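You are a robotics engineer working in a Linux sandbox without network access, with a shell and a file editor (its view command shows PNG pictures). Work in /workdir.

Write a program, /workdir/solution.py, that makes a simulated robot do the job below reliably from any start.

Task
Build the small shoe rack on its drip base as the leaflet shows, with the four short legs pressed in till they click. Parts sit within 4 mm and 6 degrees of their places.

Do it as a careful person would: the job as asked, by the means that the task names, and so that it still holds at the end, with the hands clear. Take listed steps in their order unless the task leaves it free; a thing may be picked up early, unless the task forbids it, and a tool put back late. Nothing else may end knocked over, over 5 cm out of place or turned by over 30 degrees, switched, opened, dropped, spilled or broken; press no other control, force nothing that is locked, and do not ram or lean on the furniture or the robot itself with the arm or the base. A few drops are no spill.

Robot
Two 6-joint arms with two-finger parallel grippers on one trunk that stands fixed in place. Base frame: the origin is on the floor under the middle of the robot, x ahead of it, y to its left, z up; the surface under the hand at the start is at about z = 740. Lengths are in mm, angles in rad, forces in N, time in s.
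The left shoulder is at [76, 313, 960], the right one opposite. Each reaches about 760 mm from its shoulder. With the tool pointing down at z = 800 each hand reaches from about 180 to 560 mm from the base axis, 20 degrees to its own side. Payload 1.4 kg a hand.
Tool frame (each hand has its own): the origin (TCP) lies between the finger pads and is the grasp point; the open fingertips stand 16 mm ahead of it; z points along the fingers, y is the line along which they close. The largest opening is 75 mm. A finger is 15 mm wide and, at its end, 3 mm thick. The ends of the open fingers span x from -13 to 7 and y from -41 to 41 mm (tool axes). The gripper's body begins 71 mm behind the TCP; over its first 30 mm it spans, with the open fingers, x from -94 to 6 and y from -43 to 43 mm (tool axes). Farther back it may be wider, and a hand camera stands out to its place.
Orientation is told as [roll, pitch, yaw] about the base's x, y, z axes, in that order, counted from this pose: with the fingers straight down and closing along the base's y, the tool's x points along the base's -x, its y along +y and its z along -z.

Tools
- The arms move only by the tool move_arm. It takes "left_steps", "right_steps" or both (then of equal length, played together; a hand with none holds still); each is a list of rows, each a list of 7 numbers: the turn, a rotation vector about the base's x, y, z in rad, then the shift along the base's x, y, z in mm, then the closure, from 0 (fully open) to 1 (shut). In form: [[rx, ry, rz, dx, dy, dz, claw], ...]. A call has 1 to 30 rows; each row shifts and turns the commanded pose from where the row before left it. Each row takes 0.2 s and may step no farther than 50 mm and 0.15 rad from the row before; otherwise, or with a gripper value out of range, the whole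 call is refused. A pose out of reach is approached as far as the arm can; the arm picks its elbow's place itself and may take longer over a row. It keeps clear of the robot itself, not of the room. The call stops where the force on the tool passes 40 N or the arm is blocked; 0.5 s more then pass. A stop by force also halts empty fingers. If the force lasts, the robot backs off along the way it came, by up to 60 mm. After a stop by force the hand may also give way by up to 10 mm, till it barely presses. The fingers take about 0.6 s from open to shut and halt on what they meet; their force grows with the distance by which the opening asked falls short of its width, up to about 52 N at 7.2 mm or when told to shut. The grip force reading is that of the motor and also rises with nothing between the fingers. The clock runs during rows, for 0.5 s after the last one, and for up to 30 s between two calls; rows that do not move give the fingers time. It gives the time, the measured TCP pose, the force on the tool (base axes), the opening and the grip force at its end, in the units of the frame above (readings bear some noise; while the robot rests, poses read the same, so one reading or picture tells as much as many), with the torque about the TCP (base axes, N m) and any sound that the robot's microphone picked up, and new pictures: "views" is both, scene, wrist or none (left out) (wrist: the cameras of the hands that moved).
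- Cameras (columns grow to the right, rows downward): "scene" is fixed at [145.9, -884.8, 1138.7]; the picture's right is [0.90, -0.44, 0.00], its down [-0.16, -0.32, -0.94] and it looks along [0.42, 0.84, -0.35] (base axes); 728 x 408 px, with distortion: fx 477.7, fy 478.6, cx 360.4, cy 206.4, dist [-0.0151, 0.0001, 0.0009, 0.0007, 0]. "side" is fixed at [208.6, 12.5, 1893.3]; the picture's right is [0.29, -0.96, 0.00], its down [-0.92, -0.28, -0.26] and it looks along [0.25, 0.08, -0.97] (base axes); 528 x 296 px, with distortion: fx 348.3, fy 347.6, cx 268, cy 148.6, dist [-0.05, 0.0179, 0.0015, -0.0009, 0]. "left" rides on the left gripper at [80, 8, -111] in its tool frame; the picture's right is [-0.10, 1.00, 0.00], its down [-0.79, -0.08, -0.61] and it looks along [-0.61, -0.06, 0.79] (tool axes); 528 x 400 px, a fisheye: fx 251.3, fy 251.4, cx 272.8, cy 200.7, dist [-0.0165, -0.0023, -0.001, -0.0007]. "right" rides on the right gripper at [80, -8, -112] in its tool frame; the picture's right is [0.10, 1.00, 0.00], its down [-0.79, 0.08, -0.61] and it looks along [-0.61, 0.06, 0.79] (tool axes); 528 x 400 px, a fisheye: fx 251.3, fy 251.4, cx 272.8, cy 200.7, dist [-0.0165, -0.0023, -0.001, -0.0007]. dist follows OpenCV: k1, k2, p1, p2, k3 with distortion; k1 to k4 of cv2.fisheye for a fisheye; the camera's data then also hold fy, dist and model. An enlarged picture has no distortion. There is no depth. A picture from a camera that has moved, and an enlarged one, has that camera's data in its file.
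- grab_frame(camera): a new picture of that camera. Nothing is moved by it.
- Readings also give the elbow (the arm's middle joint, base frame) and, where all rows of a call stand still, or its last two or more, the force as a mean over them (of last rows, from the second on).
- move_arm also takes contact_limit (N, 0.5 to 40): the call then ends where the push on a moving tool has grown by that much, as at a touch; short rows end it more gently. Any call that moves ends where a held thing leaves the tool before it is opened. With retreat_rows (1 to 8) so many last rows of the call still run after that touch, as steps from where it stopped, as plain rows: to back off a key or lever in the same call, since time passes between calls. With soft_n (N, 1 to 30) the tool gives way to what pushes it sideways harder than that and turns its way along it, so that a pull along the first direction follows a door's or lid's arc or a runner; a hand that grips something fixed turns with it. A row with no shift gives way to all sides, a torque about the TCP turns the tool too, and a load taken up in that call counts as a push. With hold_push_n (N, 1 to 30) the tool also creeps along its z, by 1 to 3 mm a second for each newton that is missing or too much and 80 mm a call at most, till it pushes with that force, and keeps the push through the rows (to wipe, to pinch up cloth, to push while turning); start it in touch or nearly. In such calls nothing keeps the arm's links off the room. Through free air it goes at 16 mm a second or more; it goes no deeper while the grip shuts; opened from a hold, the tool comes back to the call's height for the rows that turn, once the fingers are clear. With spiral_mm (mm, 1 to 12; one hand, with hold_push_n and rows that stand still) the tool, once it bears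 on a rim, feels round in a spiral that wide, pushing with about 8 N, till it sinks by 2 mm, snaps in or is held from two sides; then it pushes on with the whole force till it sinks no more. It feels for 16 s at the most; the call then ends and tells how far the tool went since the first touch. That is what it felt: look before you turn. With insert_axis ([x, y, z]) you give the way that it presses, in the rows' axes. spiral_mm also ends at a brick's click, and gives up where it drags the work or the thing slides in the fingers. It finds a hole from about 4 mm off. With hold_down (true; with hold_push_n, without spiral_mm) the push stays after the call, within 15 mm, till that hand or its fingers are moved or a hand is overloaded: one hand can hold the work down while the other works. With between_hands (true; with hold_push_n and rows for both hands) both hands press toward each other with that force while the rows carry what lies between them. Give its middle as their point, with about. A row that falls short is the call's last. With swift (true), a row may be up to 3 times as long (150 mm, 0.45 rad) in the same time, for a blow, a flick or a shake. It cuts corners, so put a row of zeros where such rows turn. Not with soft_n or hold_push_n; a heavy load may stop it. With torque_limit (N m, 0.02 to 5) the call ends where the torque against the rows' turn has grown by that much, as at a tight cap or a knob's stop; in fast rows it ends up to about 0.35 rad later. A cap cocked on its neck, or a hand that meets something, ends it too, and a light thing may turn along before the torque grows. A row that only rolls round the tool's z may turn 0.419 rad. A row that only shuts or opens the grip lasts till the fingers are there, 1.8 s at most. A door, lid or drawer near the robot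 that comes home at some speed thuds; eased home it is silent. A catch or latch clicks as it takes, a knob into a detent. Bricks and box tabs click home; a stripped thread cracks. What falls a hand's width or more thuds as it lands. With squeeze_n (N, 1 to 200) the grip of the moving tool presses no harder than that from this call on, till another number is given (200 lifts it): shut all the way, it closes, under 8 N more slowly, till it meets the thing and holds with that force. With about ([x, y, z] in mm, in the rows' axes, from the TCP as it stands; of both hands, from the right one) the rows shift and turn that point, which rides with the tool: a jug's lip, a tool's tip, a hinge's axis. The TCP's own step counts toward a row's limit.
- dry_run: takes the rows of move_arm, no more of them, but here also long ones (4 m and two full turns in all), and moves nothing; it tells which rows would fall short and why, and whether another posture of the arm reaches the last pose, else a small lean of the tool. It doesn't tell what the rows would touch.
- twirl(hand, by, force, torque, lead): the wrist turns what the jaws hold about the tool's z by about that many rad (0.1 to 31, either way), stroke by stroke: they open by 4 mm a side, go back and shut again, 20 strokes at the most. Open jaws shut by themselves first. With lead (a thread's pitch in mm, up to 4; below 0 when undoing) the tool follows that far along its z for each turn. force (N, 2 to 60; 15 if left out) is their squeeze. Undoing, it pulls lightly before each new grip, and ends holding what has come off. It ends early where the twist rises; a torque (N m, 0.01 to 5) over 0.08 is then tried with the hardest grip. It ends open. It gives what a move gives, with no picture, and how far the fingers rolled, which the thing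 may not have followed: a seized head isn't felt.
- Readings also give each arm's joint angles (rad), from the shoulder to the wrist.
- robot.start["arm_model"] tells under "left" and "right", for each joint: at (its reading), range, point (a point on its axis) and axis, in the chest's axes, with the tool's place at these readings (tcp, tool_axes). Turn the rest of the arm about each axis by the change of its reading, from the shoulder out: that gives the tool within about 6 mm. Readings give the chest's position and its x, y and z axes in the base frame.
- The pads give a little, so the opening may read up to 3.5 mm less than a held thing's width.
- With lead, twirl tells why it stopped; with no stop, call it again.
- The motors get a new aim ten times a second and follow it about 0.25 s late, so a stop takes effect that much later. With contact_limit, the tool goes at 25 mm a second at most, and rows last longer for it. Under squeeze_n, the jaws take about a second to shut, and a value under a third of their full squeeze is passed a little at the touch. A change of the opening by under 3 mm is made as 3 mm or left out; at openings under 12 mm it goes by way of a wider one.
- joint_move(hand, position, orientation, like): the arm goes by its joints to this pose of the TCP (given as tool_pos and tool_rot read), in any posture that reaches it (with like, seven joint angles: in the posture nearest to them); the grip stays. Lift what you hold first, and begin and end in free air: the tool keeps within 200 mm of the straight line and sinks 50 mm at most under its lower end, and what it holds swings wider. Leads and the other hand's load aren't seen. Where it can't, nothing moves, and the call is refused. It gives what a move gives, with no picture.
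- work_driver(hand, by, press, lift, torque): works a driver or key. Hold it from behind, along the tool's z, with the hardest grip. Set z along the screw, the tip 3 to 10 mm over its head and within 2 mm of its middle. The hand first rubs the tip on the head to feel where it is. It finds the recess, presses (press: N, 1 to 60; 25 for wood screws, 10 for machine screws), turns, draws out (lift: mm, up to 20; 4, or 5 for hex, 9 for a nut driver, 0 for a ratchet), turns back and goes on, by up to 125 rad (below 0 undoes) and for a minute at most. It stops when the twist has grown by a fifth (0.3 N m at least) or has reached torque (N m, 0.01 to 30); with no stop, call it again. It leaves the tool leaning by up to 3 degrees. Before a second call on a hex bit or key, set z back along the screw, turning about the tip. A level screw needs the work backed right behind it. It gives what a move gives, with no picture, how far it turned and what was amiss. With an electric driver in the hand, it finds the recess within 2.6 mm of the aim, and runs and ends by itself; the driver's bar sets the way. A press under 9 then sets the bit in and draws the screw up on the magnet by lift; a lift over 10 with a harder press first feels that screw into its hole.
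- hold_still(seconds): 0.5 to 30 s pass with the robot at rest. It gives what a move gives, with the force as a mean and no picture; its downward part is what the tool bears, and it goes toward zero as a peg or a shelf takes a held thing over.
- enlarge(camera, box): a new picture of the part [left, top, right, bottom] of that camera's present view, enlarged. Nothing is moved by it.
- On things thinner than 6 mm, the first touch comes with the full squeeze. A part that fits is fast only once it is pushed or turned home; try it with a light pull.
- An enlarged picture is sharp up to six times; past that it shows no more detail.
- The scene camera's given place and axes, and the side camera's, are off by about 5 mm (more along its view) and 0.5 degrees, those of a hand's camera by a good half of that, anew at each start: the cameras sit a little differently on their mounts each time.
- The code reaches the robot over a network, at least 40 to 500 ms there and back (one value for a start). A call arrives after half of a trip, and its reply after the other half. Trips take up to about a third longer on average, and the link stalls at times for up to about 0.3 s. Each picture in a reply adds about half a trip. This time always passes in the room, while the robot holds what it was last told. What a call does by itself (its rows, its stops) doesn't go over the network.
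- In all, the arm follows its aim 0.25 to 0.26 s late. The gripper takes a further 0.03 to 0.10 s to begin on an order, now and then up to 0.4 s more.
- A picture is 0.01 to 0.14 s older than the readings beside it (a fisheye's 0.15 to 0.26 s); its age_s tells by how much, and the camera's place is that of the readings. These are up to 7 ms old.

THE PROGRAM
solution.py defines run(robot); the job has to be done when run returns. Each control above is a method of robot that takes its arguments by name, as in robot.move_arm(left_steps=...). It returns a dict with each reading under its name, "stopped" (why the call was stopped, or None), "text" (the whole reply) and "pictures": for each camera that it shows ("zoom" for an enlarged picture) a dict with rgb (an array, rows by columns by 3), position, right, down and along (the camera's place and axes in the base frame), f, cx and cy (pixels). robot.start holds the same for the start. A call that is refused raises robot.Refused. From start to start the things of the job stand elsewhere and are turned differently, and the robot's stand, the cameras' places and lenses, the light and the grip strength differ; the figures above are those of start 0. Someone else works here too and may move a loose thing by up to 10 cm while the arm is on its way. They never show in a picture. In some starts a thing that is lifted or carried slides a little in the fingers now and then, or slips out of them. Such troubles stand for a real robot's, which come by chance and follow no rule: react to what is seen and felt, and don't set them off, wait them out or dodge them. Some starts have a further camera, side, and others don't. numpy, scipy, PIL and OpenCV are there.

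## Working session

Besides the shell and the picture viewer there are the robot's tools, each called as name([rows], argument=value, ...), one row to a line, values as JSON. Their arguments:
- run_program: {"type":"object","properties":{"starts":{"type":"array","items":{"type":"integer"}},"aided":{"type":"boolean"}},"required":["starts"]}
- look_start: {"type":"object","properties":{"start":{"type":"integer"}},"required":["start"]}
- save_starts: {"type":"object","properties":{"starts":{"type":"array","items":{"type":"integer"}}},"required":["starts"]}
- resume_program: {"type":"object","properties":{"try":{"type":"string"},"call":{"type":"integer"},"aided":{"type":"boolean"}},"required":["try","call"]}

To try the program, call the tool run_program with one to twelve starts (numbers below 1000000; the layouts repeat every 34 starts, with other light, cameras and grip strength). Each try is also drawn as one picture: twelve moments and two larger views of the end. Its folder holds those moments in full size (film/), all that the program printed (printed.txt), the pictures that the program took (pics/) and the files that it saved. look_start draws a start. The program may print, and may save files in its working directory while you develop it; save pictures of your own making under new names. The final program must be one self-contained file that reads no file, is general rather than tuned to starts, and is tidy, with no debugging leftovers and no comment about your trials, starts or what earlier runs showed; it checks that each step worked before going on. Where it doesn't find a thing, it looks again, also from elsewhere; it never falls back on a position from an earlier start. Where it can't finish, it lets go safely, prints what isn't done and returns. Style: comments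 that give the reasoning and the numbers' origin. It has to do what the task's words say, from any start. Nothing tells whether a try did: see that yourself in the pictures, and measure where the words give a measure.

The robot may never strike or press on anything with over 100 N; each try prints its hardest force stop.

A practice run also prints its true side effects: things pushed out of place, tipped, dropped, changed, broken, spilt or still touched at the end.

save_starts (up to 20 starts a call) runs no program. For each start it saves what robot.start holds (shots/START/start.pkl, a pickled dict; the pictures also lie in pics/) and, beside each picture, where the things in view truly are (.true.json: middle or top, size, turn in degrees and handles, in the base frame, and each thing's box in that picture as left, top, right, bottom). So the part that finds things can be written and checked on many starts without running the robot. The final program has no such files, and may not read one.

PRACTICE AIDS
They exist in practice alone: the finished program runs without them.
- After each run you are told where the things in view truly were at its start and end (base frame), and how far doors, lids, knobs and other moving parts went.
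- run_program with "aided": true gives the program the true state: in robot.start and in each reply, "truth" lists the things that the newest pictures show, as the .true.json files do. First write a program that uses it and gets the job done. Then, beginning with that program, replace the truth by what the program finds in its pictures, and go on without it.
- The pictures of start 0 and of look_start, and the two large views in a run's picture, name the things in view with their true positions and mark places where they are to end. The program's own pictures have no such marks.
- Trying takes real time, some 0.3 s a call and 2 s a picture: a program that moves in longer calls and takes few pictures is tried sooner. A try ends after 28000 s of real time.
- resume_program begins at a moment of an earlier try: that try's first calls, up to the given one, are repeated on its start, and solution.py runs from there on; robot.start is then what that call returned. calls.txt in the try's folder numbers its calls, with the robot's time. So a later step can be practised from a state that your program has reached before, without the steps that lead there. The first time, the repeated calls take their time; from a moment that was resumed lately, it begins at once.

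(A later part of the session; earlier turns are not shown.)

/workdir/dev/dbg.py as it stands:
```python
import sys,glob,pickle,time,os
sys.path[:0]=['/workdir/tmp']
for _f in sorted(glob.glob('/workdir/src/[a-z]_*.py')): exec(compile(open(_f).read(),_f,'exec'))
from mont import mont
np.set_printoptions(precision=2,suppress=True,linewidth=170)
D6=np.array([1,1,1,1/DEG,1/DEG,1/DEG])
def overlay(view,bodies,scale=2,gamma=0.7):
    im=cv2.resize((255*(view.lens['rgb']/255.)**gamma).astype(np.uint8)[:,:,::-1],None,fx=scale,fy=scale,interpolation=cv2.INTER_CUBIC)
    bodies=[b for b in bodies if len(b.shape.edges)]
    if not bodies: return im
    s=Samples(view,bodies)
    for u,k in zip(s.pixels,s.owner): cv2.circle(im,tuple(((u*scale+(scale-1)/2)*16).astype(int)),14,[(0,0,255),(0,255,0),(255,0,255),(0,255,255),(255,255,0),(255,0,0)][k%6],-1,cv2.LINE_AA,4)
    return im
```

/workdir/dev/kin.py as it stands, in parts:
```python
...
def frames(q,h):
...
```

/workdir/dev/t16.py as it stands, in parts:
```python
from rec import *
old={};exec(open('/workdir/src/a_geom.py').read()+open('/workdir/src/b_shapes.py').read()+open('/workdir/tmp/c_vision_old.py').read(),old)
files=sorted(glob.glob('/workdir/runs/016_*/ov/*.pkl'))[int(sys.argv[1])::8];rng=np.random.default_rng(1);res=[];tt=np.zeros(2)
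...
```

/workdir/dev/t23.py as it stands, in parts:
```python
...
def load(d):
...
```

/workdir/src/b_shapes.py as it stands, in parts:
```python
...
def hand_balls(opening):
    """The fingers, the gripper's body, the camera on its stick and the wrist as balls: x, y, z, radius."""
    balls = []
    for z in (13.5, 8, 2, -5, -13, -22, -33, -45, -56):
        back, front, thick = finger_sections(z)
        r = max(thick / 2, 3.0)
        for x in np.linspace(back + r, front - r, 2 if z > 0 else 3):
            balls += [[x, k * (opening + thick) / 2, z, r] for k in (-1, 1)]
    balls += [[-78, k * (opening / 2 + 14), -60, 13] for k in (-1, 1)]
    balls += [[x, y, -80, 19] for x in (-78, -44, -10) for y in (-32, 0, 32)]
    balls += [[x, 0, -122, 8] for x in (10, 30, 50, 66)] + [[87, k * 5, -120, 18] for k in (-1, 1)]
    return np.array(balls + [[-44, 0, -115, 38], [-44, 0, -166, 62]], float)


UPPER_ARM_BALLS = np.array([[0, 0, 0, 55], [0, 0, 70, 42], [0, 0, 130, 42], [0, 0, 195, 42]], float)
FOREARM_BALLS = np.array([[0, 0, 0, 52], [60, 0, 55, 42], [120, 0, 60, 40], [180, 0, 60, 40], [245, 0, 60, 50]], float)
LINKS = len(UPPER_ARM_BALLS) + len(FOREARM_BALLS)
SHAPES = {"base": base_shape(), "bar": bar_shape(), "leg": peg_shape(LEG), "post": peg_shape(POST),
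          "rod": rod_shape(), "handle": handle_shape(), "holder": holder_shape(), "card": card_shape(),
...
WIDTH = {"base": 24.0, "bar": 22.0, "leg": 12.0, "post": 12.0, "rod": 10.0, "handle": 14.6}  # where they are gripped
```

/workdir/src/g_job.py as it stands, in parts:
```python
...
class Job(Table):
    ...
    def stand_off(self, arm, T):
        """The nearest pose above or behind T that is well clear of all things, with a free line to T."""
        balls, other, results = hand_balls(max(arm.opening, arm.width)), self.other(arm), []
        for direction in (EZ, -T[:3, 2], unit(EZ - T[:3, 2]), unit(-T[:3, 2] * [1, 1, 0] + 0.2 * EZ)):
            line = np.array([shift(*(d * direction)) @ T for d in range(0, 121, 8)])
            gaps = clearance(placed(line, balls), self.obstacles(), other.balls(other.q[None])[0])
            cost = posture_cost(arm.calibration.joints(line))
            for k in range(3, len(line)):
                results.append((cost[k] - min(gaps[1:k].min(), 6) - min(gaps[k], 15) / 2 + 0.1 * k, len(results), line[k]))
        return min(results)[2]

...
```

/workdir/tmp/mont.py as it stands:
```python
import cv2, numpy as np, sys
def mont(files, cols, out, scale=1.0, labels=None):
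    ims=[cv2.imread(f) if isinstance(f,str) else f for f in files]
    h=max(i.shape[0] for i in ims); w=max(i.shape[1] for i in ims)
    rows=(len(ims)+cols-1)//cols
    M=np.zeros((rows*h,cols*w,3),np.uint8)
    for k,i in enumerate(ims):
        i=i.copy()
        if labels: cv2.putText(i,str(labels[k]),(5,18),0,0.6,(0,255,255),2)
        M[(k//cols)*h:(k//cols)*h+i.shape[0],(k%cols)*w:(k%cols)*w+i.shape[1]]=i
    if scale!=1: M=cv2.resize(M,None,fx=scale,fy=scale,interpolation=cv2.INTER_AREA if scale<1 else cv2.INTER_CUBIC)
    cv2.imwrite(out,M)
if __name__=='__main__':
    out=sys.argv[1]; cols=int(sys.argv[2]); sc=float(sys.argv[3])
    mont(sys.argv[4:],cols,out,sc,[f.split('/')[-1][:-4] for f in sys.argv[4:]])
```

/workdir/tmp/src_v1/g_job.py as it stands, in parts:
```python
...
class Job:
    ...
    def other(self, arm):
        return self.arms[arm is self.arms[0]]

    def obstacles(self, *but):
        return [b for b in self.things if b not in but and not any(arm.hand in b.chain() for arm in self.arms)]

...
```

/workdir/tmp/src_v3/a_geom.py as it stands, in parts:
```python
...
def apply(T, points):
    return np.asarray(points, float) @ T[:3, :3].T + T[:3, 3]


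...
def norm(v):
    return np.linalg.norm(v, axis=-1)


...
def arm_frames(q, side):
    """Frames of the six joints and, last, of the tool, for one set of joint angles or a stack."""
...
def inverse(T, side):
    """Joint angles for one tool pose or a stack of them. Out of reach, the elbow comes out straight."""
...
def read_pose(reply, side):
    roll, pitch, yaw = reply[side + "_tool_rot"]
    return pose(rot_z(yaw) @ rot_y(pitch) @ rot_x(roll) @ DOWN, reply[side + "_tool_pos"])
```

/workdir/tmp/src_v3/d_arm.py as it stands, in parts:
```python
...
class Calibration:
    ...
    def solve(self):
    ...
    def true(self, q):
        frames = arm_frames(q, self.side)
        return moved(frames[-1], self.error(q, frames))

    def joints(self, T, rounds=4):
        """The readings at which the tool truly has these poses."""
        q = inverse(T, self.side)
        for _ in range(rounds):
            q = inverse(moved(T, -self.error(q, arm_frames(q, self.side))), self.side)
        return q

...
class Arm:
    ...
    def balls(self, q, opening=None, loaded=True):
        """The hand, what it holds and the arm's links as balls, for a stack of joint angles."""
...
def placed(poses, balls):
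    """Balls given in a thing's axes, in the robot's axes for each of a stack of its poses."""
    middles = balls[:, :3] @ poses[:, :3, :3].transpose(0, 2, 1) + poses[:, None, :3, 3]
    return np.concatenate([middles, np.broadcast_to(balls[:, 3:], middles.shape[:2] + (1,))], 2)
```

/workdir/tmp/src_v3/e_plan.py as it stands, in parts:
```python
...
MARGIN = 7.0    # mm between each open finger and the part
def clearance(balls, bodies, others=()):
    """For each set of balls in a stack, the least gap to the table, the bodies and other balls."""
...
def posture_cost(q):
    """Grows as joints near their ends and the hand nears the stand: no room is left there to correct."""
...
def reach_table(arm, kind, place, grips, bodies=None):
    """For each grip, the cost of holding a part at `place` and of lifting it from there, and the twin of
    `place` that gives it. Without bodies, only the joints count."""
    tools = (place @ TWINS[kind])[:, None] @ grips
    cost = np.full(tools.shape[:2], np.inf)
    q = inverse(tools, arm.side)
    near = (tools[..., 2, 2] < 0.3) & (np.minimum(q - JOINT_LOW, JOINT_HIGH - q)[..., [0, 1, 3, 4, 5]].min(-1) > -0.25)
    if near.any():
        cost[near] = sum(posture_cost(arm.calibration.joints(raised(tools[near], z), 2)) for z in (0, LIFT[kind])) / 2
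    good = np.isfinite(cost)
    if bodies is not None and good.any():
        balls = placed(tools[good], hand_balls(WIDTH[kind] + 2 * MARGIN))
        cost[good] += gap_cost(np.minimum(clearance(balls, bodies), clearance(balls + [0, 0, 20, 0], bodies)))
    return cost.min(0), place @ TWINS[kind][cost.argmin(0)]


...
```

View /workdir/runs/024_start25/film.png

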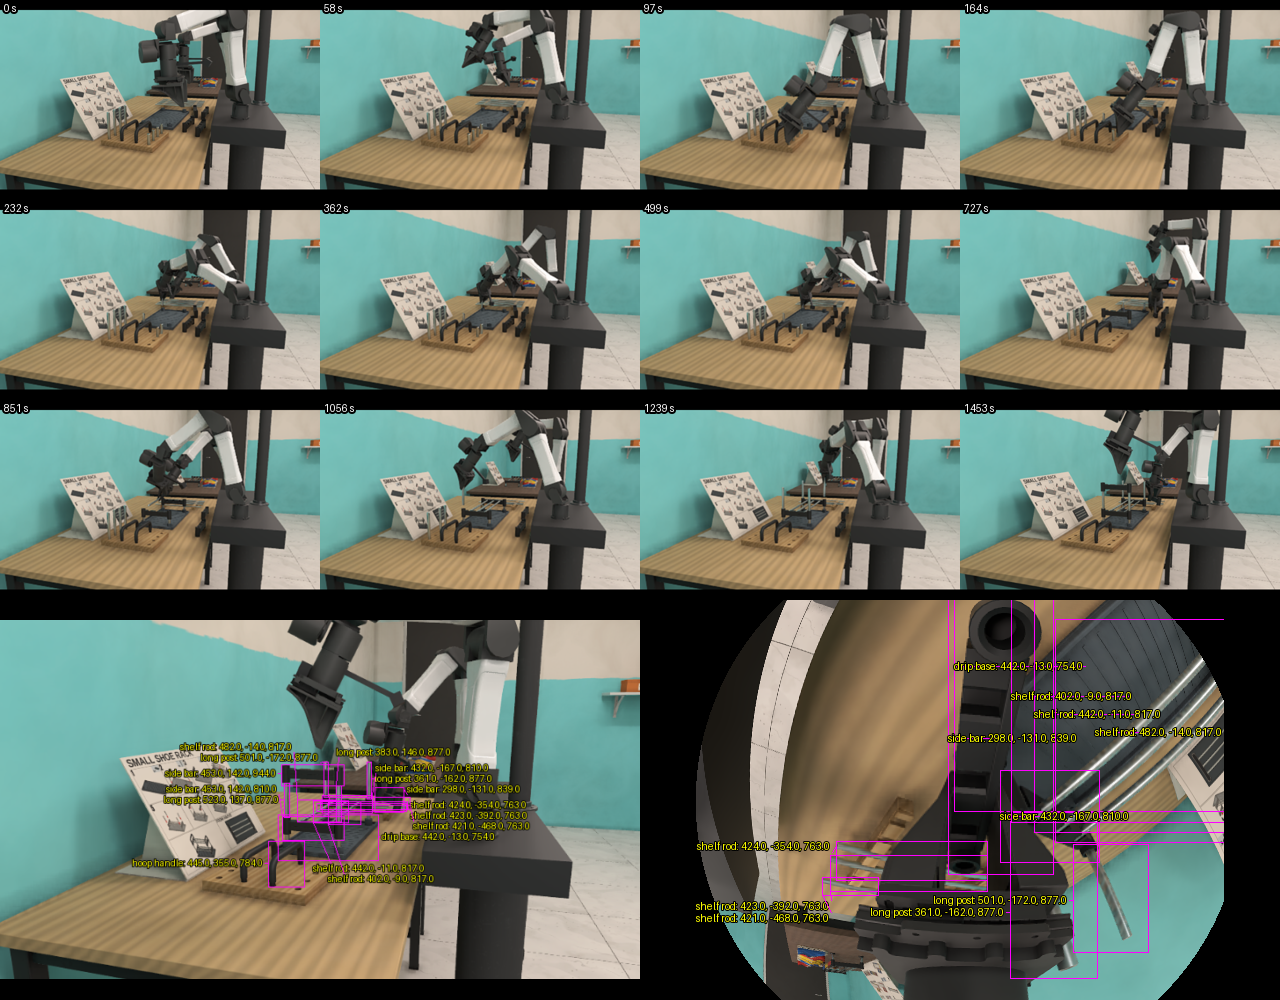

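```bash
cd /workdir && cat > dev/t30.py <<'EOF'
from wrap import *
ims=[]
def links(q,side):
    F=arm_frames(q[None],side)
    return np.concatenate([placed(F[-1],hand_balls(75)),*(placed(F[k],B) for k,B in LINK_BALLS.items())],1)[0] if 'LINK_BALLS' in globals() else np.concatenate([placed(F[-1],hand_balls(75)),placed(F[1],UPPER_ARM_BALLS),placed(F[2],FOREARM_BALLS)],1)[0]
for a in sys.argv[1:]:
    s,cam,side=a.split(',');st=pickle.load(open(f'/workdir/shots/{s}/start.pkl','rb'));p=st['pictures'][cam]
    K=np.array([[p['f'],0,p['cx']],[0,p.get('fy',p['f']),p['cy']],[0,0,1]]);R=np.array([p['right'],p['down'],p['along']]);t=-R@np.array(p['position'])
    pr=lambda X:cv2.projectPoints(np.array(X,float),cv2.Rodrigues(R)[0],t,K,np.array(p['dist'],float))[0][:,0]
    q=inverse(read_pose(st,side),side);B=links(q,side);z=(B[:,:3]@R.T+t)[:,2];U=pr(B[:,:3]);c=pr([arm_frames(q,side)[4][:3,3]])[0];h=int(p['f']*230/z[-10]);k=500/(2*h)
    im=cv2.warpAffine((255*(p['rgb'][:,:,::-1]/255.)**.6).astype(np.uint8),np.array([[k,0,250-k*c[0]],[0,k,250-k*c[1]]]),(500,500),flags=cv2.INTER_CUBIC)
    for u,r,d in zip(U,B[:,3],z):
        if r>15: cv2.circle(im,tuple(((u-c)*k+250).astype(int).tolist()),int(r*p['f']/d*k),(0,0,255),1)
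    ims.append(im)
mont(ims,3,'/workdir/tmp/a.png')
EOF
export OMP_NUM_THREADS=1 OPENBLAS_NUM_THREADS=1; python3 dev/t30.py 0,scene,right 1,scene,left 25,scene,left 0,side,right 7,side,left 3,scene,right
cat > dev/t31.py <<'EOF'
from hooks import *
for d,n,T in (('024_start7',49,[466.5+6,-149.7+3,773.4+5]),('024_start25',80,[265.3,-167.5,785])):
    r=pickle.load(open(f'/workdir/runs/{d}/ov/{n:03d}.pkl','rb'));a=r['arms'][1];H=a['hand'].copy();H[:3,3]=T;q=inverse(H,'right');F=arm_frames(q,'right')
    for kind,P,_,_ in r['things']:
        if kind=='post':
            top=apply(P,[0,0,130])
            if norm(top-F[4][:3,3])<160: print(d,'top in link4 (about the wrist centre)',apply(inv(F[3]),top)+[0,0,74],'in tool',apply(inv(H),top),'forearm',apply(inv(F[2]),top))
EOF
python3 dev/t31.py
```

```text
024_start7 top in link4 (about the wrist centre) [ 81.15  -9.75 -26.78] in tool [ -97.58   60.98 -137.87] forearm [373.61  -9.75  74.16]
024_start25 top in link4 (about the wrist centre) [ 90.4  -23.03 -17.61] in tool [ -64.38   90.26 -145.09] forearm [366.35 -23.03 102.89]
```

View /workdir/tmp/a.png

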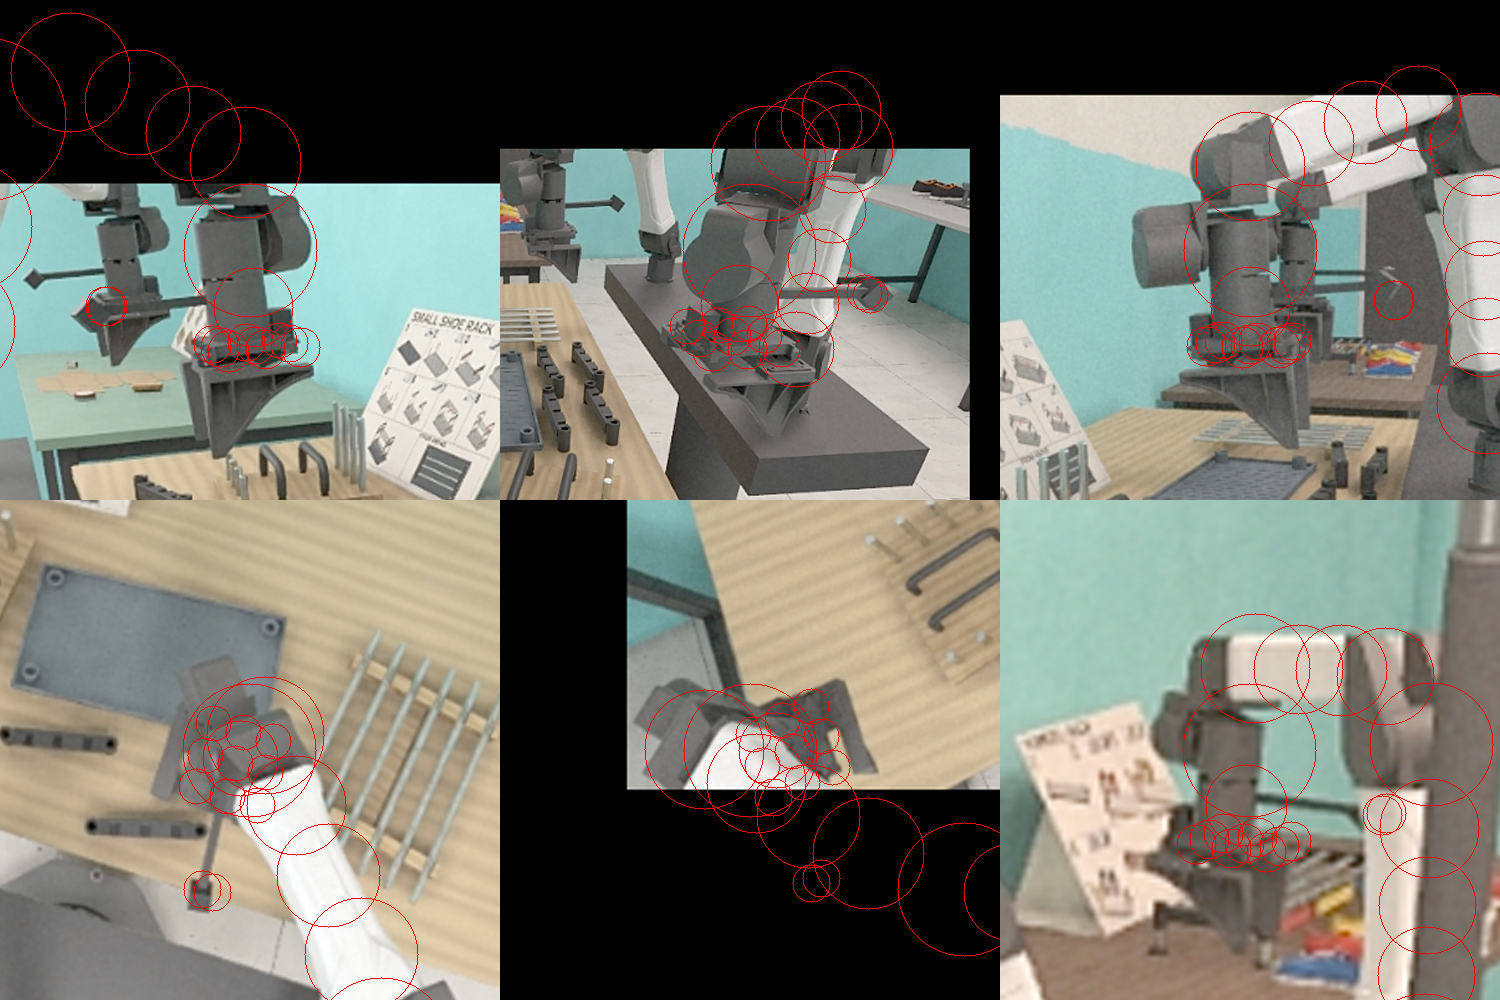

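```bash
cd /workdir && python3 - <<'EOF'
p='src/b_shapes.py';s=open(p).read()
s=s.replace('[[-44, 0, -115, 38], [-44, 0, -166, 62]]','[[-44, 0, -122, 38], [-44, 0, -166, 44]]')
s=s.replace('''LINKS = len(UPPER_ARM_BALLS) + len(FOREARM_BALLS)
''','''WRIST_BALLS = np.array([[46, 0, -74, 38], [78, 0, -74, 39], [42, 0, -30, 36]], float)  # the motor that stands out there
LINKS = len(UPPER_ARM_BALLS) + len(FOREARM_BALLS) + len(WRIST_BALLS)
''')
open(p,'w').write(s)
p='src/d_arm.py';s=open(p).read()
s=s.replace('''        frames = arm_frames(q, self.side)
        return np.concatenate([placed(self.calibration.true(q), tool), placed(frames[1], UPPER_ARM_BALLS),
                               placed(frames[2], FOREARM_BALLS)], 1)''','''        frames, true = arm_frames(q, self.side), self.calibration.true(q)
        return np.concatenate([placed(true, tool), placed(true @ np.linalg.solve(frames[-1], frames[3]), WRIST_BALLS),
                               placed(frames[2], FOREARM_BALLS), placed(frames[1], UPPER_ARM_BALLS)], 1)''')
open(p,'w').write(s)
p='src/e_plan.py';s=open(p).read()
s=s.replace('''        balls = placed(tools[good], hand_balls(WIDTH[kind] + 2 * MARGIN))
''','''        balls = arm.balls(arm.calibration.joints(tools[good], 3), WIDTH[kind] + 2 * MARGIN, loaded=False)
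''')
open(p,'w').write(s)
p='src/g_job.py';s=open(p).read()
s=s.replace('''        balls, other, results = hand_balls(max(arm.opening, arm.width)), self.other(arm), []
''','''        other, results = self.other(arm), []
''')
s=s.replace('''            gaps = clearance(placed(line, balls), self.obstacles(), other.balls(other.q[None])[0])
            cost = posture_cost(arm.calibration.joints(line))
''','''            q = arm.calibration.joints(line)
            gaps = clearance(arm.balls(q, loaded=False), self.obstacles(), other.balls(other.q[None])[0])
            cost = posture_cost(q)
''')
open(p,'w').write(s)
EOF
awk '/== leg/{n++} n==2' runs/024_start25/printed.txt | grep -v "find hand" | cut -c1-210 | head -70
```

```text
== leg cost 1.0 left [ 0.  0. 42.] z[ 0.64  0.   -0.77] 
    [61] open l 26 -> 25.7 [0.0 0.0 0.0 0.0 0.0 0.0]
    [62] go l [351.0 373.6 797.5] err [1.6 0.4 0.6 0.2 -0.1 0.1] q [ 0.17  0.09  2.7  -0.4   0.16  0.16] t 163.8
  [63] look15 x1 l[-0.1 -0.8 0.4 0.1 -0.0 0.2] holder:0.79[-0.7 1.1 0.0 0.0 0.0 -0.3] leg:0.75[-0.6 1.6 0.0 -0.2 -0.1 -0.3] base:0.78[-0.1 -0.1 0.0 0.0 0.0 -0.0] 0.5s
    [64] line l [378.0 388.6 788.0] err [1.8 1.6 1.5 0.1 -0.3 0.1] F [ 0.  1. -0.] 
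    [65] shake l [378.0 388.6 788.0] err [0.6 -0.5 -0.2 0.1 0.1 -0.1] F [0. 1. 1.] ()
    [66] open l 0 -> 10.5 [0.0 0.4 0.2 -0.0 -0.1 -0.1]
    [67] line l [378.7 388.5 821.9] err [-1.2 0.1 -0.0 -0.1 -0.4 0.1] F [ 0. -0. -1.] 
    [68] go l [495.9 -165.8 823.9] err [-1.0 1.3 5.7 -0.2 -0.0 0.0] q [-0.83  1.16  0.73  0.47 -0.04 -0.05] t 179.8
    [69] shake l [495.9 -165.8 823.9] err [-0.9 2.3 -6.3 0.2 0.5 0.1] F [-2.  1. -1.] ()
    [69] open r 0 -> 0.0 [0.0 0.0 0.0 0.0 0.0 0.0]
    [70] go r [463.6 -302.0 820.7] err [0.5 -1.4 -0.6 -0.2 -0.1 0.0] q [-0.27  0.56  1.94  0.27  0.51 -0.53] t 186.6
  [73] look16 x3 l[-1.9 3.8 -13.6 0.3 0.4 -0.2] r[3.5 -1.0 2.2 0.2 0.6 0.1] base:0.70[-0.2 0.0 0.0 0.0 0.0 0.0] held 0.75[-1.0 0.0 0.8 -0.1 0.4 0.1] 1.2s
    * leg [ 2.4  1.3 27.7] -> [ 5.5  2.5 14. ]
    [74] line l [494.7 -164.6 818.0] err [0.9 -0.9 3.7 0.0 -0.2 -0.0] F [-1.  0. -2.] 
    [75] shake l [494.7 -164.6 818.0] err [-1.3 0.1 -3.9 0.3 0.1 -0.1] F [-2.  2. -1.] ()
    [76] shake l [494.7 -164.6 818.0] err [0.5 -1.3 4.9 -0.3 -0.2 -0.1] F [-0.  2.  0.] ()
    [77] shake l [494.7 -164.6 818.0] err [0.7 0.5 1.8 -0.1 -0.1 0.1] F [ 0. -1. -0.] ()
      find base 0.3 [422.  -2.] 87 hit 60/82 worst 0.73
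  [79] look17 x2 l[-1.8 -2.3 -2.1 0.0 0.1 -0.0] r[-0.1 0.4 -0.7 0.2 0.5 0.1] base:0.64[-0.1 -0.4 0.0 0.0 0.0 -0.0] held 0.72[-0.9 0.0 0.8 -0.1 0.5 0.1] 0.8s
    * leg [ 0.4 -0.7 29.8] -> [-1.7  1.5 27.6]
    [80] line l [495.1 -164.8 818.0] err [0.5 -0.9 1.4 -0.2 -0.3 -0.2] F [-6.  6.  1.] 
    [81] shake l [495.1 -164.8 818.0] err [-0.2 0.4 -1.9 0.1 0.1 0.0] F [ 1. -1. -1.] ()
  [83] look18 x2 l[-0.1 -0.9 -0.5 0.1 0.0 -0.0] r[-0.6 0.6 -0.3 -0.0 0.0 -0.1] base:0.64[0.1 0.0 0.0 0.0 0.0 -0.1] held 0.69[-1.0 0.0 0.6 -0.1 1.1 0.1] 0.8s
    * leg [ 0.5  0.3 26.1] -> [-0.1  0.6 25.8]
    [84] line l [494.9 -164.8 817.8] err [-0.3 1.4 -6.6 0.5 0.5 0.1] F [ 0. -1. -1.] 
    [85] shake l [494.9 -164.8 817.8] err [0.5 -0.2 1.5 -0.0 -0.1 0.0] F [ 1. -1.  1.] ()
    [86] line l [494.9 -164.8 800.8] err [0.4 -0.3 3.0 -0.2 -0.2 -0.0] F [ 1. -0.  0.] 
    [87] line l [494.9 -164.8 787.8] err [1.9 -2.9 13.8 -0.8 -0.7 -0.0] F [-2.  2.  4.] 
    [88] shake l [494.9 -164.8 798.6] err [0.0 -2.5 2.9 -0.4 -0.4 -0.2] F [-4.  4.  2.] ((0, 0, -3),)
    [89] shake l [494.9 -164.8 798.5] err [1.0 -2.4 2.4 -0.7 -0.6 -0.2] F [-2.  1.  5.] ((0, 0, -5),)
    [90] shake l [494.9 -164.8 797.9] err [2.0 -2.6 2.3 -0.7 -0.6 -0.3] F [ 0. -1.  9.] ((0, 0, -7),)
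  [92] look19 x2 l[0.2 -0.2 0.5 -1.0 -0.1 -0.4] r[-0.7 1.3 -1.7 0.2 -0.0 0.2] base:0.64[0.2 0.3 0.0 0.0 0.0 -0.1] held 0.77[-1.5 -0.0 1.3 -0.1 1.2 0.1] 0.7s
    * in [-4.5 -3.8 10.7]
    [94] line l [498.2 -167.3 824.0] err [1.9 -0.4 0.6 0.0 -0.1 0.0] F [-0. -1.  0.] 
    [95] shake l [494.0 -164.0 824.0] err [-0.2 0.6 -2.4 0.2 0.1 -0.1] F [ 2. -2. -1.] ()
    [95] open r 0 -> 0.0 [0.0 0.0 0.0 0.0 0.0 0.0]
    [96] go r [447.3 -247.1 871.7] err [0.7 -0.0 0.1 -0.0 0.0 0.2] q [-0.02  0.13  2.54 -0.45  0.11 -1.02] t 235.2
      find base 0.3 [422.  -2.] 87 hit 60/82 worst 0.74
      find grip slid [ 496. -167.] 132 hit 1/1 worst 0.00
  [99] look20 x3 l[0.5 -1.3 -1.7 0.4 -0.1 0.2] r[-0.3 -1.1 3.2 0.4 0.3 -0.2] base:0.60[0.4 0.2 0.0 0.0 0.0 0.0] held 0.53[-1.7 -0.1 1.8 -0.1 -0.0 0.1] 1.4s
    * leg [ 0.8  0.3 31.6] -> [-1.7 -1.2 29.7]
    [100] line l [493.7 -163.1 818.3] err [1.5 -0.7 6.4 -0.6 -0.5 0.1] F [-5.  6. -0.] 
    [101] shake l [493.7 -163.1 818.3] err [0.1 0.9 -2.4 0.3 0.2 0.1] F [ 3. -4. -0.] ()
    [102] shake l [493.7 -163.1 818.3] err [-1.1 -0.9 2.6 -0.2 -0.1 -0.1] F [-2.  2. -2.] ()
    [103] shake l [493.7 -163.1 818.3] err [-0.7 0.1 -3.6 0.1 0.1 -0.2] F [-1.  2. -0.] ()
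    [104] line l [493.7 -163.1 801.3] err [0.5 -0.3 3.2 -0.2 -0.3 0.1] F [ 0. -1.  0.] 
    [105] line l [493.7 -163.1 788.3] err [0.9 -2.5 13.0 -0.5 -0.6 -0.0] F [-4.  3.  3.] 
    [106] shake l [493.7 -163.1 798.3] err [1.3 -2.1 2.9 -0.7 -0.4 0.1] F [-2.  2.  5.] ((0, 0, -3),)
    [107] shake l [493.7 -163.1 798.2] err [0.3 -3.3 1.9 -0.5 -0.5 0.1] F [-4.  4.  5.] ((0, 0, -5),)
    [108] shake l [493.7 -163.1 797.2] err [1.1 -2.6 2.3 -0.6 -0.5 -0.1] F [-4.  4.  6.] ((0, 0, -7),)
    [109] line l [494.8 -165.7 799.5] err [-0.2 -0.8 -1.1 -0.2 -0.0 -0.1] F [-2.  2. 10.] (0, 0, -10)
    [110] line l [494.6 -166.5 798.4] err [-0.5 -0.1 -2.0 -0.2 -0.0 -0.1] F [-3.  4. 14.] (0, 0, -14)
    [111] line l [494.1 -166.6 796.4] err [-0.7 -1.2 -1.6 -0.2 -0.2 -0.0] F [-2.  3. 19.] (0, 0, -18)
    [112] line l [493.4 -167.8 794.8] err [-1.3 -1.8 -2.5 -0.4 -0.2 -0.1] F [-4.  3. 23.] (0, 0, -21)
   [113] !! stopped in row 4 (left hand): the arm was blocked; the commanded pose is now the measured one
    * in [-11.4  -8.1  14.9]
    [115] line l [498.1 -171.5 824.0] err [-2.7 1.0 -6.1 0.7 1.2 -0.1] F [-4.  2.  0.] 
    [116] shake l [493.7 -163.1 824.3] err [-7.4 0.7 -16.1 1.4 1.6 -0.3] F [-5.  6. -1.] ()
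    [116] open r 0 -> 0.0 [0.0 0.0 0.0 0.0 0.0 0.0]
    [117] go r [537.3 -289.0 866.3] err [0.4 -1.4 -4.5 -0.6 -0.2 -0.8] q [-0.02  0.48  1.82  0.19  0.25  0.69] t 280.4
      find base 0.31 [417.   8.] 86 hit 52/80 worst 0.66
      find grip slid [ 488. -164.] 132 hit 1/1 worst 0.00
  [120] look21 x3 l[1.0 0.3 -3.2 1.2 -0.8 0.1] r[-0.1 -2.6 2.2 -0.0 0.1 -0.3] base:0.67[-0.3 0.2 0.0 0.0 0.0 0.1] held 0.53[-1.7 -0.2 -0.8 -0.1 1.7 0.1] 1.3s
    * leg [ 1.2  8.6 17.9] -> [ 4.7  9.3 16.8]
    [121] line l [495.0 -164.6 816.3] err [0.7 1.5 -1.2 -0.1 0.2 0.1] F [ 3. -4.  0.] 
    [122] shake l [495.0 -164.6 816.3] err [1.3 0.6 1.3 -0.2 -0.3 0.0] F [ 3. -2. -1.] ()
    [123] shake l [495.0 -164.6 816.3] err [0.9 -2.0 2.3 -0.2 -0.1 0.0] F [-2.  3.  0.] ()
    [124] shake l [495.0 -164.6 816.3] err [-0.6 2.7 -5.1 0.3 0.2 0.2] F [ 1.  0. -0.] ()
  [126] look22 x2 l[0.7 -0.2 -0.3 -0.3 0.2 0.1] r[0.1 -0.0 0.4 -0.0 -0.1 -0.1] base:0.66[0.1 0.2 0.0 0.0 0.0 0.0] held 0.66[0.3 -0.1 -1.9 -0.2 2.8 0.2] 0.8s
```

```bash
cd /workdir && awk '/== leg/{n++} n==2' runs/024_start25/printed.txt | grep -v "find hand" | cut -c1-190 | tail -n +71 | grep -vE "open r|find base" | head -75; python3 tmp/mont.py tmp/a.png 4 0.6 runs/024_start25/ov/{018_0,018_1,019_0,019_1,020_0,020_1,020_2,021_2,022_0,022_1,023_0,023_1}.jpg
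```

```text
    * leg [ 2.9  0.9 22.9] -> [ 4.6  2.2 22.2]
    [127] line l [496.2 -166.2 816.8] err [-0.5 0.9 -1.7 0.5 0.3 0.0] F [ 4. -2. -0.] 
    [128] shake l [496.2 -166.2 816.8] err [1.2 -0.9 4.0 -0.4 -0.4 -0.1] F [-3.  3. -2.] ()
    [129] shake l [496.2 -166.2 816.8] err [0.5 -0.0 2.5 -0.3 0.0 0.1] F [-4.  4.  1.] ()
    [130] shake l [496.2 -166.2 816.8] err [-0.0 -2.1 -0.3 0.2 -0.3 -0.0] F [-1.  1. -1.] ()
    [131] line l [496.2 -166.2 799.8] err [-0.6 1.0 2.5 0.0 0.0 0.0] F [-1.  0.  1.] 
    [132] line l [496.2 -166.2 786.8] err [0.9 -0.6 14.4 -0.5 -0.3 0.1] F [ 1. -0.  4.] 
    [133] shake l [496.2 -166.2 798.1] err [2.0 -2.0 3.3 -0.9 -0.5 0.2] F [1. 0. 3.] ((0, 0, -3),)
    [134] shake l [496.2 -166.2 798.4] err [2.5 -2.1 2.6 -1.2 -0.6 -0.0] F [-0. -1.  6.] ((0, 0, -5),)
    [135] shake l [496.2 -166.2 798.0] err [1.8 -3.3 1.5 -1.0 -0.4 -0.1] F [ 1. -1.  9.] ((0, 0, -7),)
  [137] look23 x2 l[1.1 -0.3 -1.1 1.0 -0.6 0.4] r[-0.2 0.3 -0.3 0.1 -0.1 -0.0] base:0.62[0.0 0.3 0.0 0.0 0.0 -0.1] held 0.80[-0.7 -0.1 -2.1 -0.2 4.0 0.1] 0.7s
    * in [-3.1 -4.1 10.4]
    [139] line l [499.2 -170.0 822.0] err [-0.5 2.1 -3.5 0.3 0.2 0.1] F [ 1. -0. -0.] 
    [140] shake l [495.3 -165.8 822.0] err [-1.1 0.5 1.6 -0.1 0.1 -0.1] F [ 2. -2.  0.] ()
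    [141] go r [308.2 -190.6 860.8] err [-0.6 0.3 -1.0 -0.8 -0.6 0.1] q [0.05 0.13 2.32 0.57 0.81 0.96] t 331.5
  [144] look24 x3 l[0.2 0.2 -0.7 -0.3 0.3 0.1] r[-0.4 -0.9 -0.5 0.0 -0.2 -0.0] base:0.71[0.0 -0.9 0.0 0.0 0.0 0.0] held 0.69[0.3 -0.0 -2.9 -0.2 7.3 0.1] 1.3s
    * leg [ 0.4  1.2 35.6] -> [ 3.   4.7 35. ]
    [145] line l [497.1 -166.9 816.2] err [-0.1 0.8 -3.3 0.4 0.4 -0.0] F [ 3. -3. -0.] 
    [146] shake l [497.1 -166.9 816.2] err [0.9 1.7 -1.9 0.1 -0.1 0.1] F [ 4. -4.  0.] ()
    [147] shake l [497.1 -166.9 816.2] err [-1.0 -1.8 0.9 -0.2 -0.0 -0.2] F [-1.  1. -0.] ()
    [148] shake l [497.1 -166.9 816.2] err [2.7 0.2 3.5 -0.2 -0.4 0.2] F [ 0. -2. -1.] ()
  [150] look25 x2 l[-0.2 -0.7 -2.5 -0.5 0.0 -0.1] r[-4.1 -0.9 2.7 -0.2 0.3 -0.2] base:0.60[0.5 -0.4 0.0 0.0 0.0 0.0] held 0.71[-0.1 0.0 -2.2 -0.2 9.3 0.1] 0.8s
    * leg [ 0.2 -3.  31.5] -> [-0.9 -1.8 28.8]
    [151] line l [497.2 -165.8 816.5] err [-2.8 3.4 -8.5 0.9 0.8 -0.1] F [ 3. -3. -1.] 
    [152] shake l [497.2 -165.8 816.5] err [-0.4 -0.7 5.3 -0.4 -0.0 0.1] F [-1.  2.  0.] ()
    [153] shake l [497.2 -165.8 816.5] err [0.0 -0.7 -2.2 -0.1 -0.1 -0.1] F [-2.  2.  0.] ()
    [154] line l [497.2 -165.8 799.5] err [0.8 -1.0 5.0 -0.1 -0.2 0.0] F [ 0. -1.  2.] 
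    [155] shake l [497.2 -165.8 801.5] err [0.6 -0.7 0.1 -0.1 -0.1 -0.1] F [-1. -0.  2.] ((0, 0, -3),)
    [156] shake l [497.2 -165.8 798.6] err [1.0 -1.4 2.0 -0.3 -0.0 -0.2] F [-1.  1.  4.] ((0, 0, -5),)
    [157] shake l [497.2 -165.8 797.6] err [0.6 -2.4 1.7 -0.5 -0.1 -0.3] F [-2.  2.  7.] ((0, 0, -7),)
  [159] look26 x2 l[1.0 0.2 3.9 -0.1 -0.3 -0.0] r[-0.5 0.1 0.4 0.1 0.2 0.2] base:0.58[0.2 0.1 0.0 0.0 0.0 -0.0] held 0.83[-1.2 -0.0 -1.0 -0.2 9.9 0.1] 0.8s
    * in [-3.6 -3.1 14.8]
    [161] line l [500.2 -168.2 822.5] err [0.4 0.9 -2.5 0.5 0.3 0.1] F [-1. -0. -1.] 
TROUBLE the leg doesn't go in
CHECKPOINT call 163 t 372.1 pics 48 cpu 47
    [164] go l [496.0 -164.4 822.5] err [-0.7 1.0 -2.2 0.4 0.4 0.1] q [-0.82  1.01  1.12  0.08 -0.05 -0.05] t 373.5
    [165] shake l [496.0 -164.4 822.5] err [0.4 -0.4 2.3 -0.4 -0.3 -0.0] F [-1.  1. -1.] ()
    [166] go r [498.2 -260.1 843.5] err [0.8 -1.1 -0.3 0.9 0.6 1.2] q [-0.24  0.71  1.75  0.33  0.78 -0.78] t 381.4
  [169] look27 x3 l[0.8 0.2 0.2 0.3 -0.1 0.3] r[0.8 0.1 0.8 0.2 0.1 0.2] base:0.71[-0.5 -0.1 0.0 0.0 0.0 -0.0] held 0.69[-1.3 -0.1 -0.4 -0.1 10.7 0.1] 1.0s
    * leg [-0.6 -0.7 36.3] -> [ 0.3 -1.4 36.1]
    [170] line l [495.7 -164.5 816.8] err [0.9 -1.6 4.0 -0.5 -0.2 -0.1] F [ 1. -1.  1.] 
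    [171] shake l [495.7 -164.5 816.8] err [0.4 1.2 -0.8 0.2 0.1 -0.1] F [ 0. -1.  0.] ()
    [172] shake l [495.7 -164.5 816.8] err [0.3 -0.5 0.4 -0.1 -0.1 -0.0] F [ 0. -0. -0.] ()
    [173] line l [495.7 -164.5 799.8] err [-0.3 -1.2 6.2 -0.1 -0.2 0.1] F [-2.  2.  1.] 
    [174] shake l [495.7 -164.5 803.0] err [0.3 -2.2 2.3 -0.6 -0.4 0.1] F [-1.  1.  3.] ((0, 0, -3),)
    [175] shake l [495.7 -164.5 802.3] err [1.1 -2.8 2.1 -0.6 -0.4 -0.1] F [-2.  2.  6.] ((0, 0, -5),)
    [176] shake l [495.7 -164.5 801.4] err [1.9 -4.0 2.2 -0.8 -0.5 -0.1] F [-0.  0.  8.] ((0, 0, -7),)
  [178] look28 x2 l[0.1 -0.9 1.6 0.3 -0.0 0.3] r[1.4 -0.1 -0.7 -0.1 0.2 -0.3] base:0.68[0.4 0.2 0.0 0.0 0.0 0.0] held 0.72[-1.5 -0.1 -0.5 -0.1 10.5 0.1] 0.7s
    * in [-5.6 -2.8 16.8]
    [180] line l [498.5 -169.9 822.5] err [-0.6 1.4 -3.3 0.2 0.2 0.1] F [-0.  0. -2.] 
    [181] shake l [495.7 -164.0 822.5] err [-0.9 0.7 -4.4 0.3 0.3 0.1] F [ 2. -1. -0.] ()
    [182] go r [452.5 -288.2 833.0] err [-1.5 0.7 -0.2 0.1 1.0 0.4] q [-0.3   0.47  2.22 -0.16  0.7  -0.55] t 413.1
  [185] look29 x3 l[0.3 1.2 -1.4 0.2 -0.0 -0.0] r[-0.0 0.6 0.2 0.1 0.1 -0.2] base:0.70[-0.6 -0.4 0.0 0.0 0.0 -0.1] held 0.71[0.5 -0.0 -0.6 -0.1 10.0 0.1] 1.1s
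    * leg [ 0.9  1.1 29.6] -> [ 3.7  1.7 26.7]
    [186] line l [496.6 -165.8 818.0] err [2.7 -3.3 11.8 -1.0 -1.0 -0.1] F [-2.  2.  1.] 
    [187] shake l [496.6 -165.8 818.0] err [-0.5 2.0 -4.8 0.4 0.4 0.0] F [ 1.  0. -1.] ()
    [188] shake l [496.6 -165.8 818.0] err [-0.6 -0.4 0.6 -0.0 -0.0 0.1] F [ 1. -2. -1.] ()
    [189] line l [496.6 -165.8 801.0] err [1.4 -1.8 6.6 -0.4 -0.4 -0.1] F [-0.  0.  0.] 
    [190] shake l [496.6 -165.8 804.6] err [1.5 -1.3 0.3 -0.2 -0.0 -0.0] F [-1.  2.  3.] ((0, 0, -3),)
    [191] shake l [496.6 -165.8 801.9] err [1.6 -2.3 2.2 -0.5 -0.3 -0.1] F [-1.  0.  6.] ((0, 0, -5),)
    [192] shake l [496.6 -165.8 801.1] err [2.8 -3.1 2.4 -0.6 -0.4 -0.2] F [-0. -1.  7.] ((0, 0, -7),)
  [194] look30 x2 l[0.9 0.7 0.4 -0.1 -0.1 -0.0] r[1.2 -0.6 -0.8 0.3 0.3 0.3] base:0.64[0.1 0.2 0.0 0.0 0.0 -0.1] held 0.80[-1.2 -0.0 -0.9 -0.1 10.4 0.1] 0.9s
    * in [-3.1 -4.9 15.5]
    [196] line l [501.6 -168.5 822.5] err [0.6 0.6 2.2 -0.1 -0.2 0.0] F [ 0.  1. -1.] 
    [197] shake l [495.6 -165.1 822.5] err [0.4 -0.8 -1.6 0.1 0.1 -0.1] F [-2.  2. -0.] ()
    [198] go r [447.4 -247.9 874.2] err [-2.3 0.2 0.5 0.9 0.3 0.1] q [-0.02  0.12  2.55 -0.45  0.12 -1.03] t 444.8
  [201] look31 x3 l[-0.1 1.2 0.6 0.0 -0.0 0.1] r[-1.4 -0.2 1.0 0.1 0.2 -0.3] base:0.69[-0.5 -0.0 0.0 0.0 0.0 -0.0] held 0.65[-0.4 0.0 -1.9 -0.1 10.5 0.0] 1.4s
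    * leg [-0.7 -0.4 32.4] -> [ 2.   0.5 33. ]
    [202] line l [496.3 -166.6 816.5] err [1.2 -0.0 5.9 -0.2 -0.2 0.2] F [-1.  1. -0.] 
    [203] shake l [496.3 -166.6 816.5] err [1.3 -0.3 1.2 -0.1 -0.2 -0.0] F [-1.  1.  1.] ()
    [204] shake l [496.3 -166.6 816.5] err [-2.5 0.9 -2.5 0.3 0.4 0.0] F [-2.  1.  1.] ()
    [205] shake l [496.3 -166.6 816.5] err [-0.2 -0.9 0.6 -0.4 -0.2 -0.2] F [ 2. -2. -1.] ()
    [206] line l [496.3 -166.6 799.5] err [1.4 -1.1 6.6 -0.3 -0.4 0.2] F [-3.  2.  2.] 
    [207] shake l [496.3 -166.6 803.2] err [2.4 -1.6 2.3 -0.3 -0.3 0.0] F [-0. -2.  4.] ((0, 0, -3),)
    [208] shake l [496.3 -166.6 802.5] err [2.3 -3.0 2.4 -0.5 -0.5 -0.0] F [-1. -0.  6.] ((0, 0, -5),)
```

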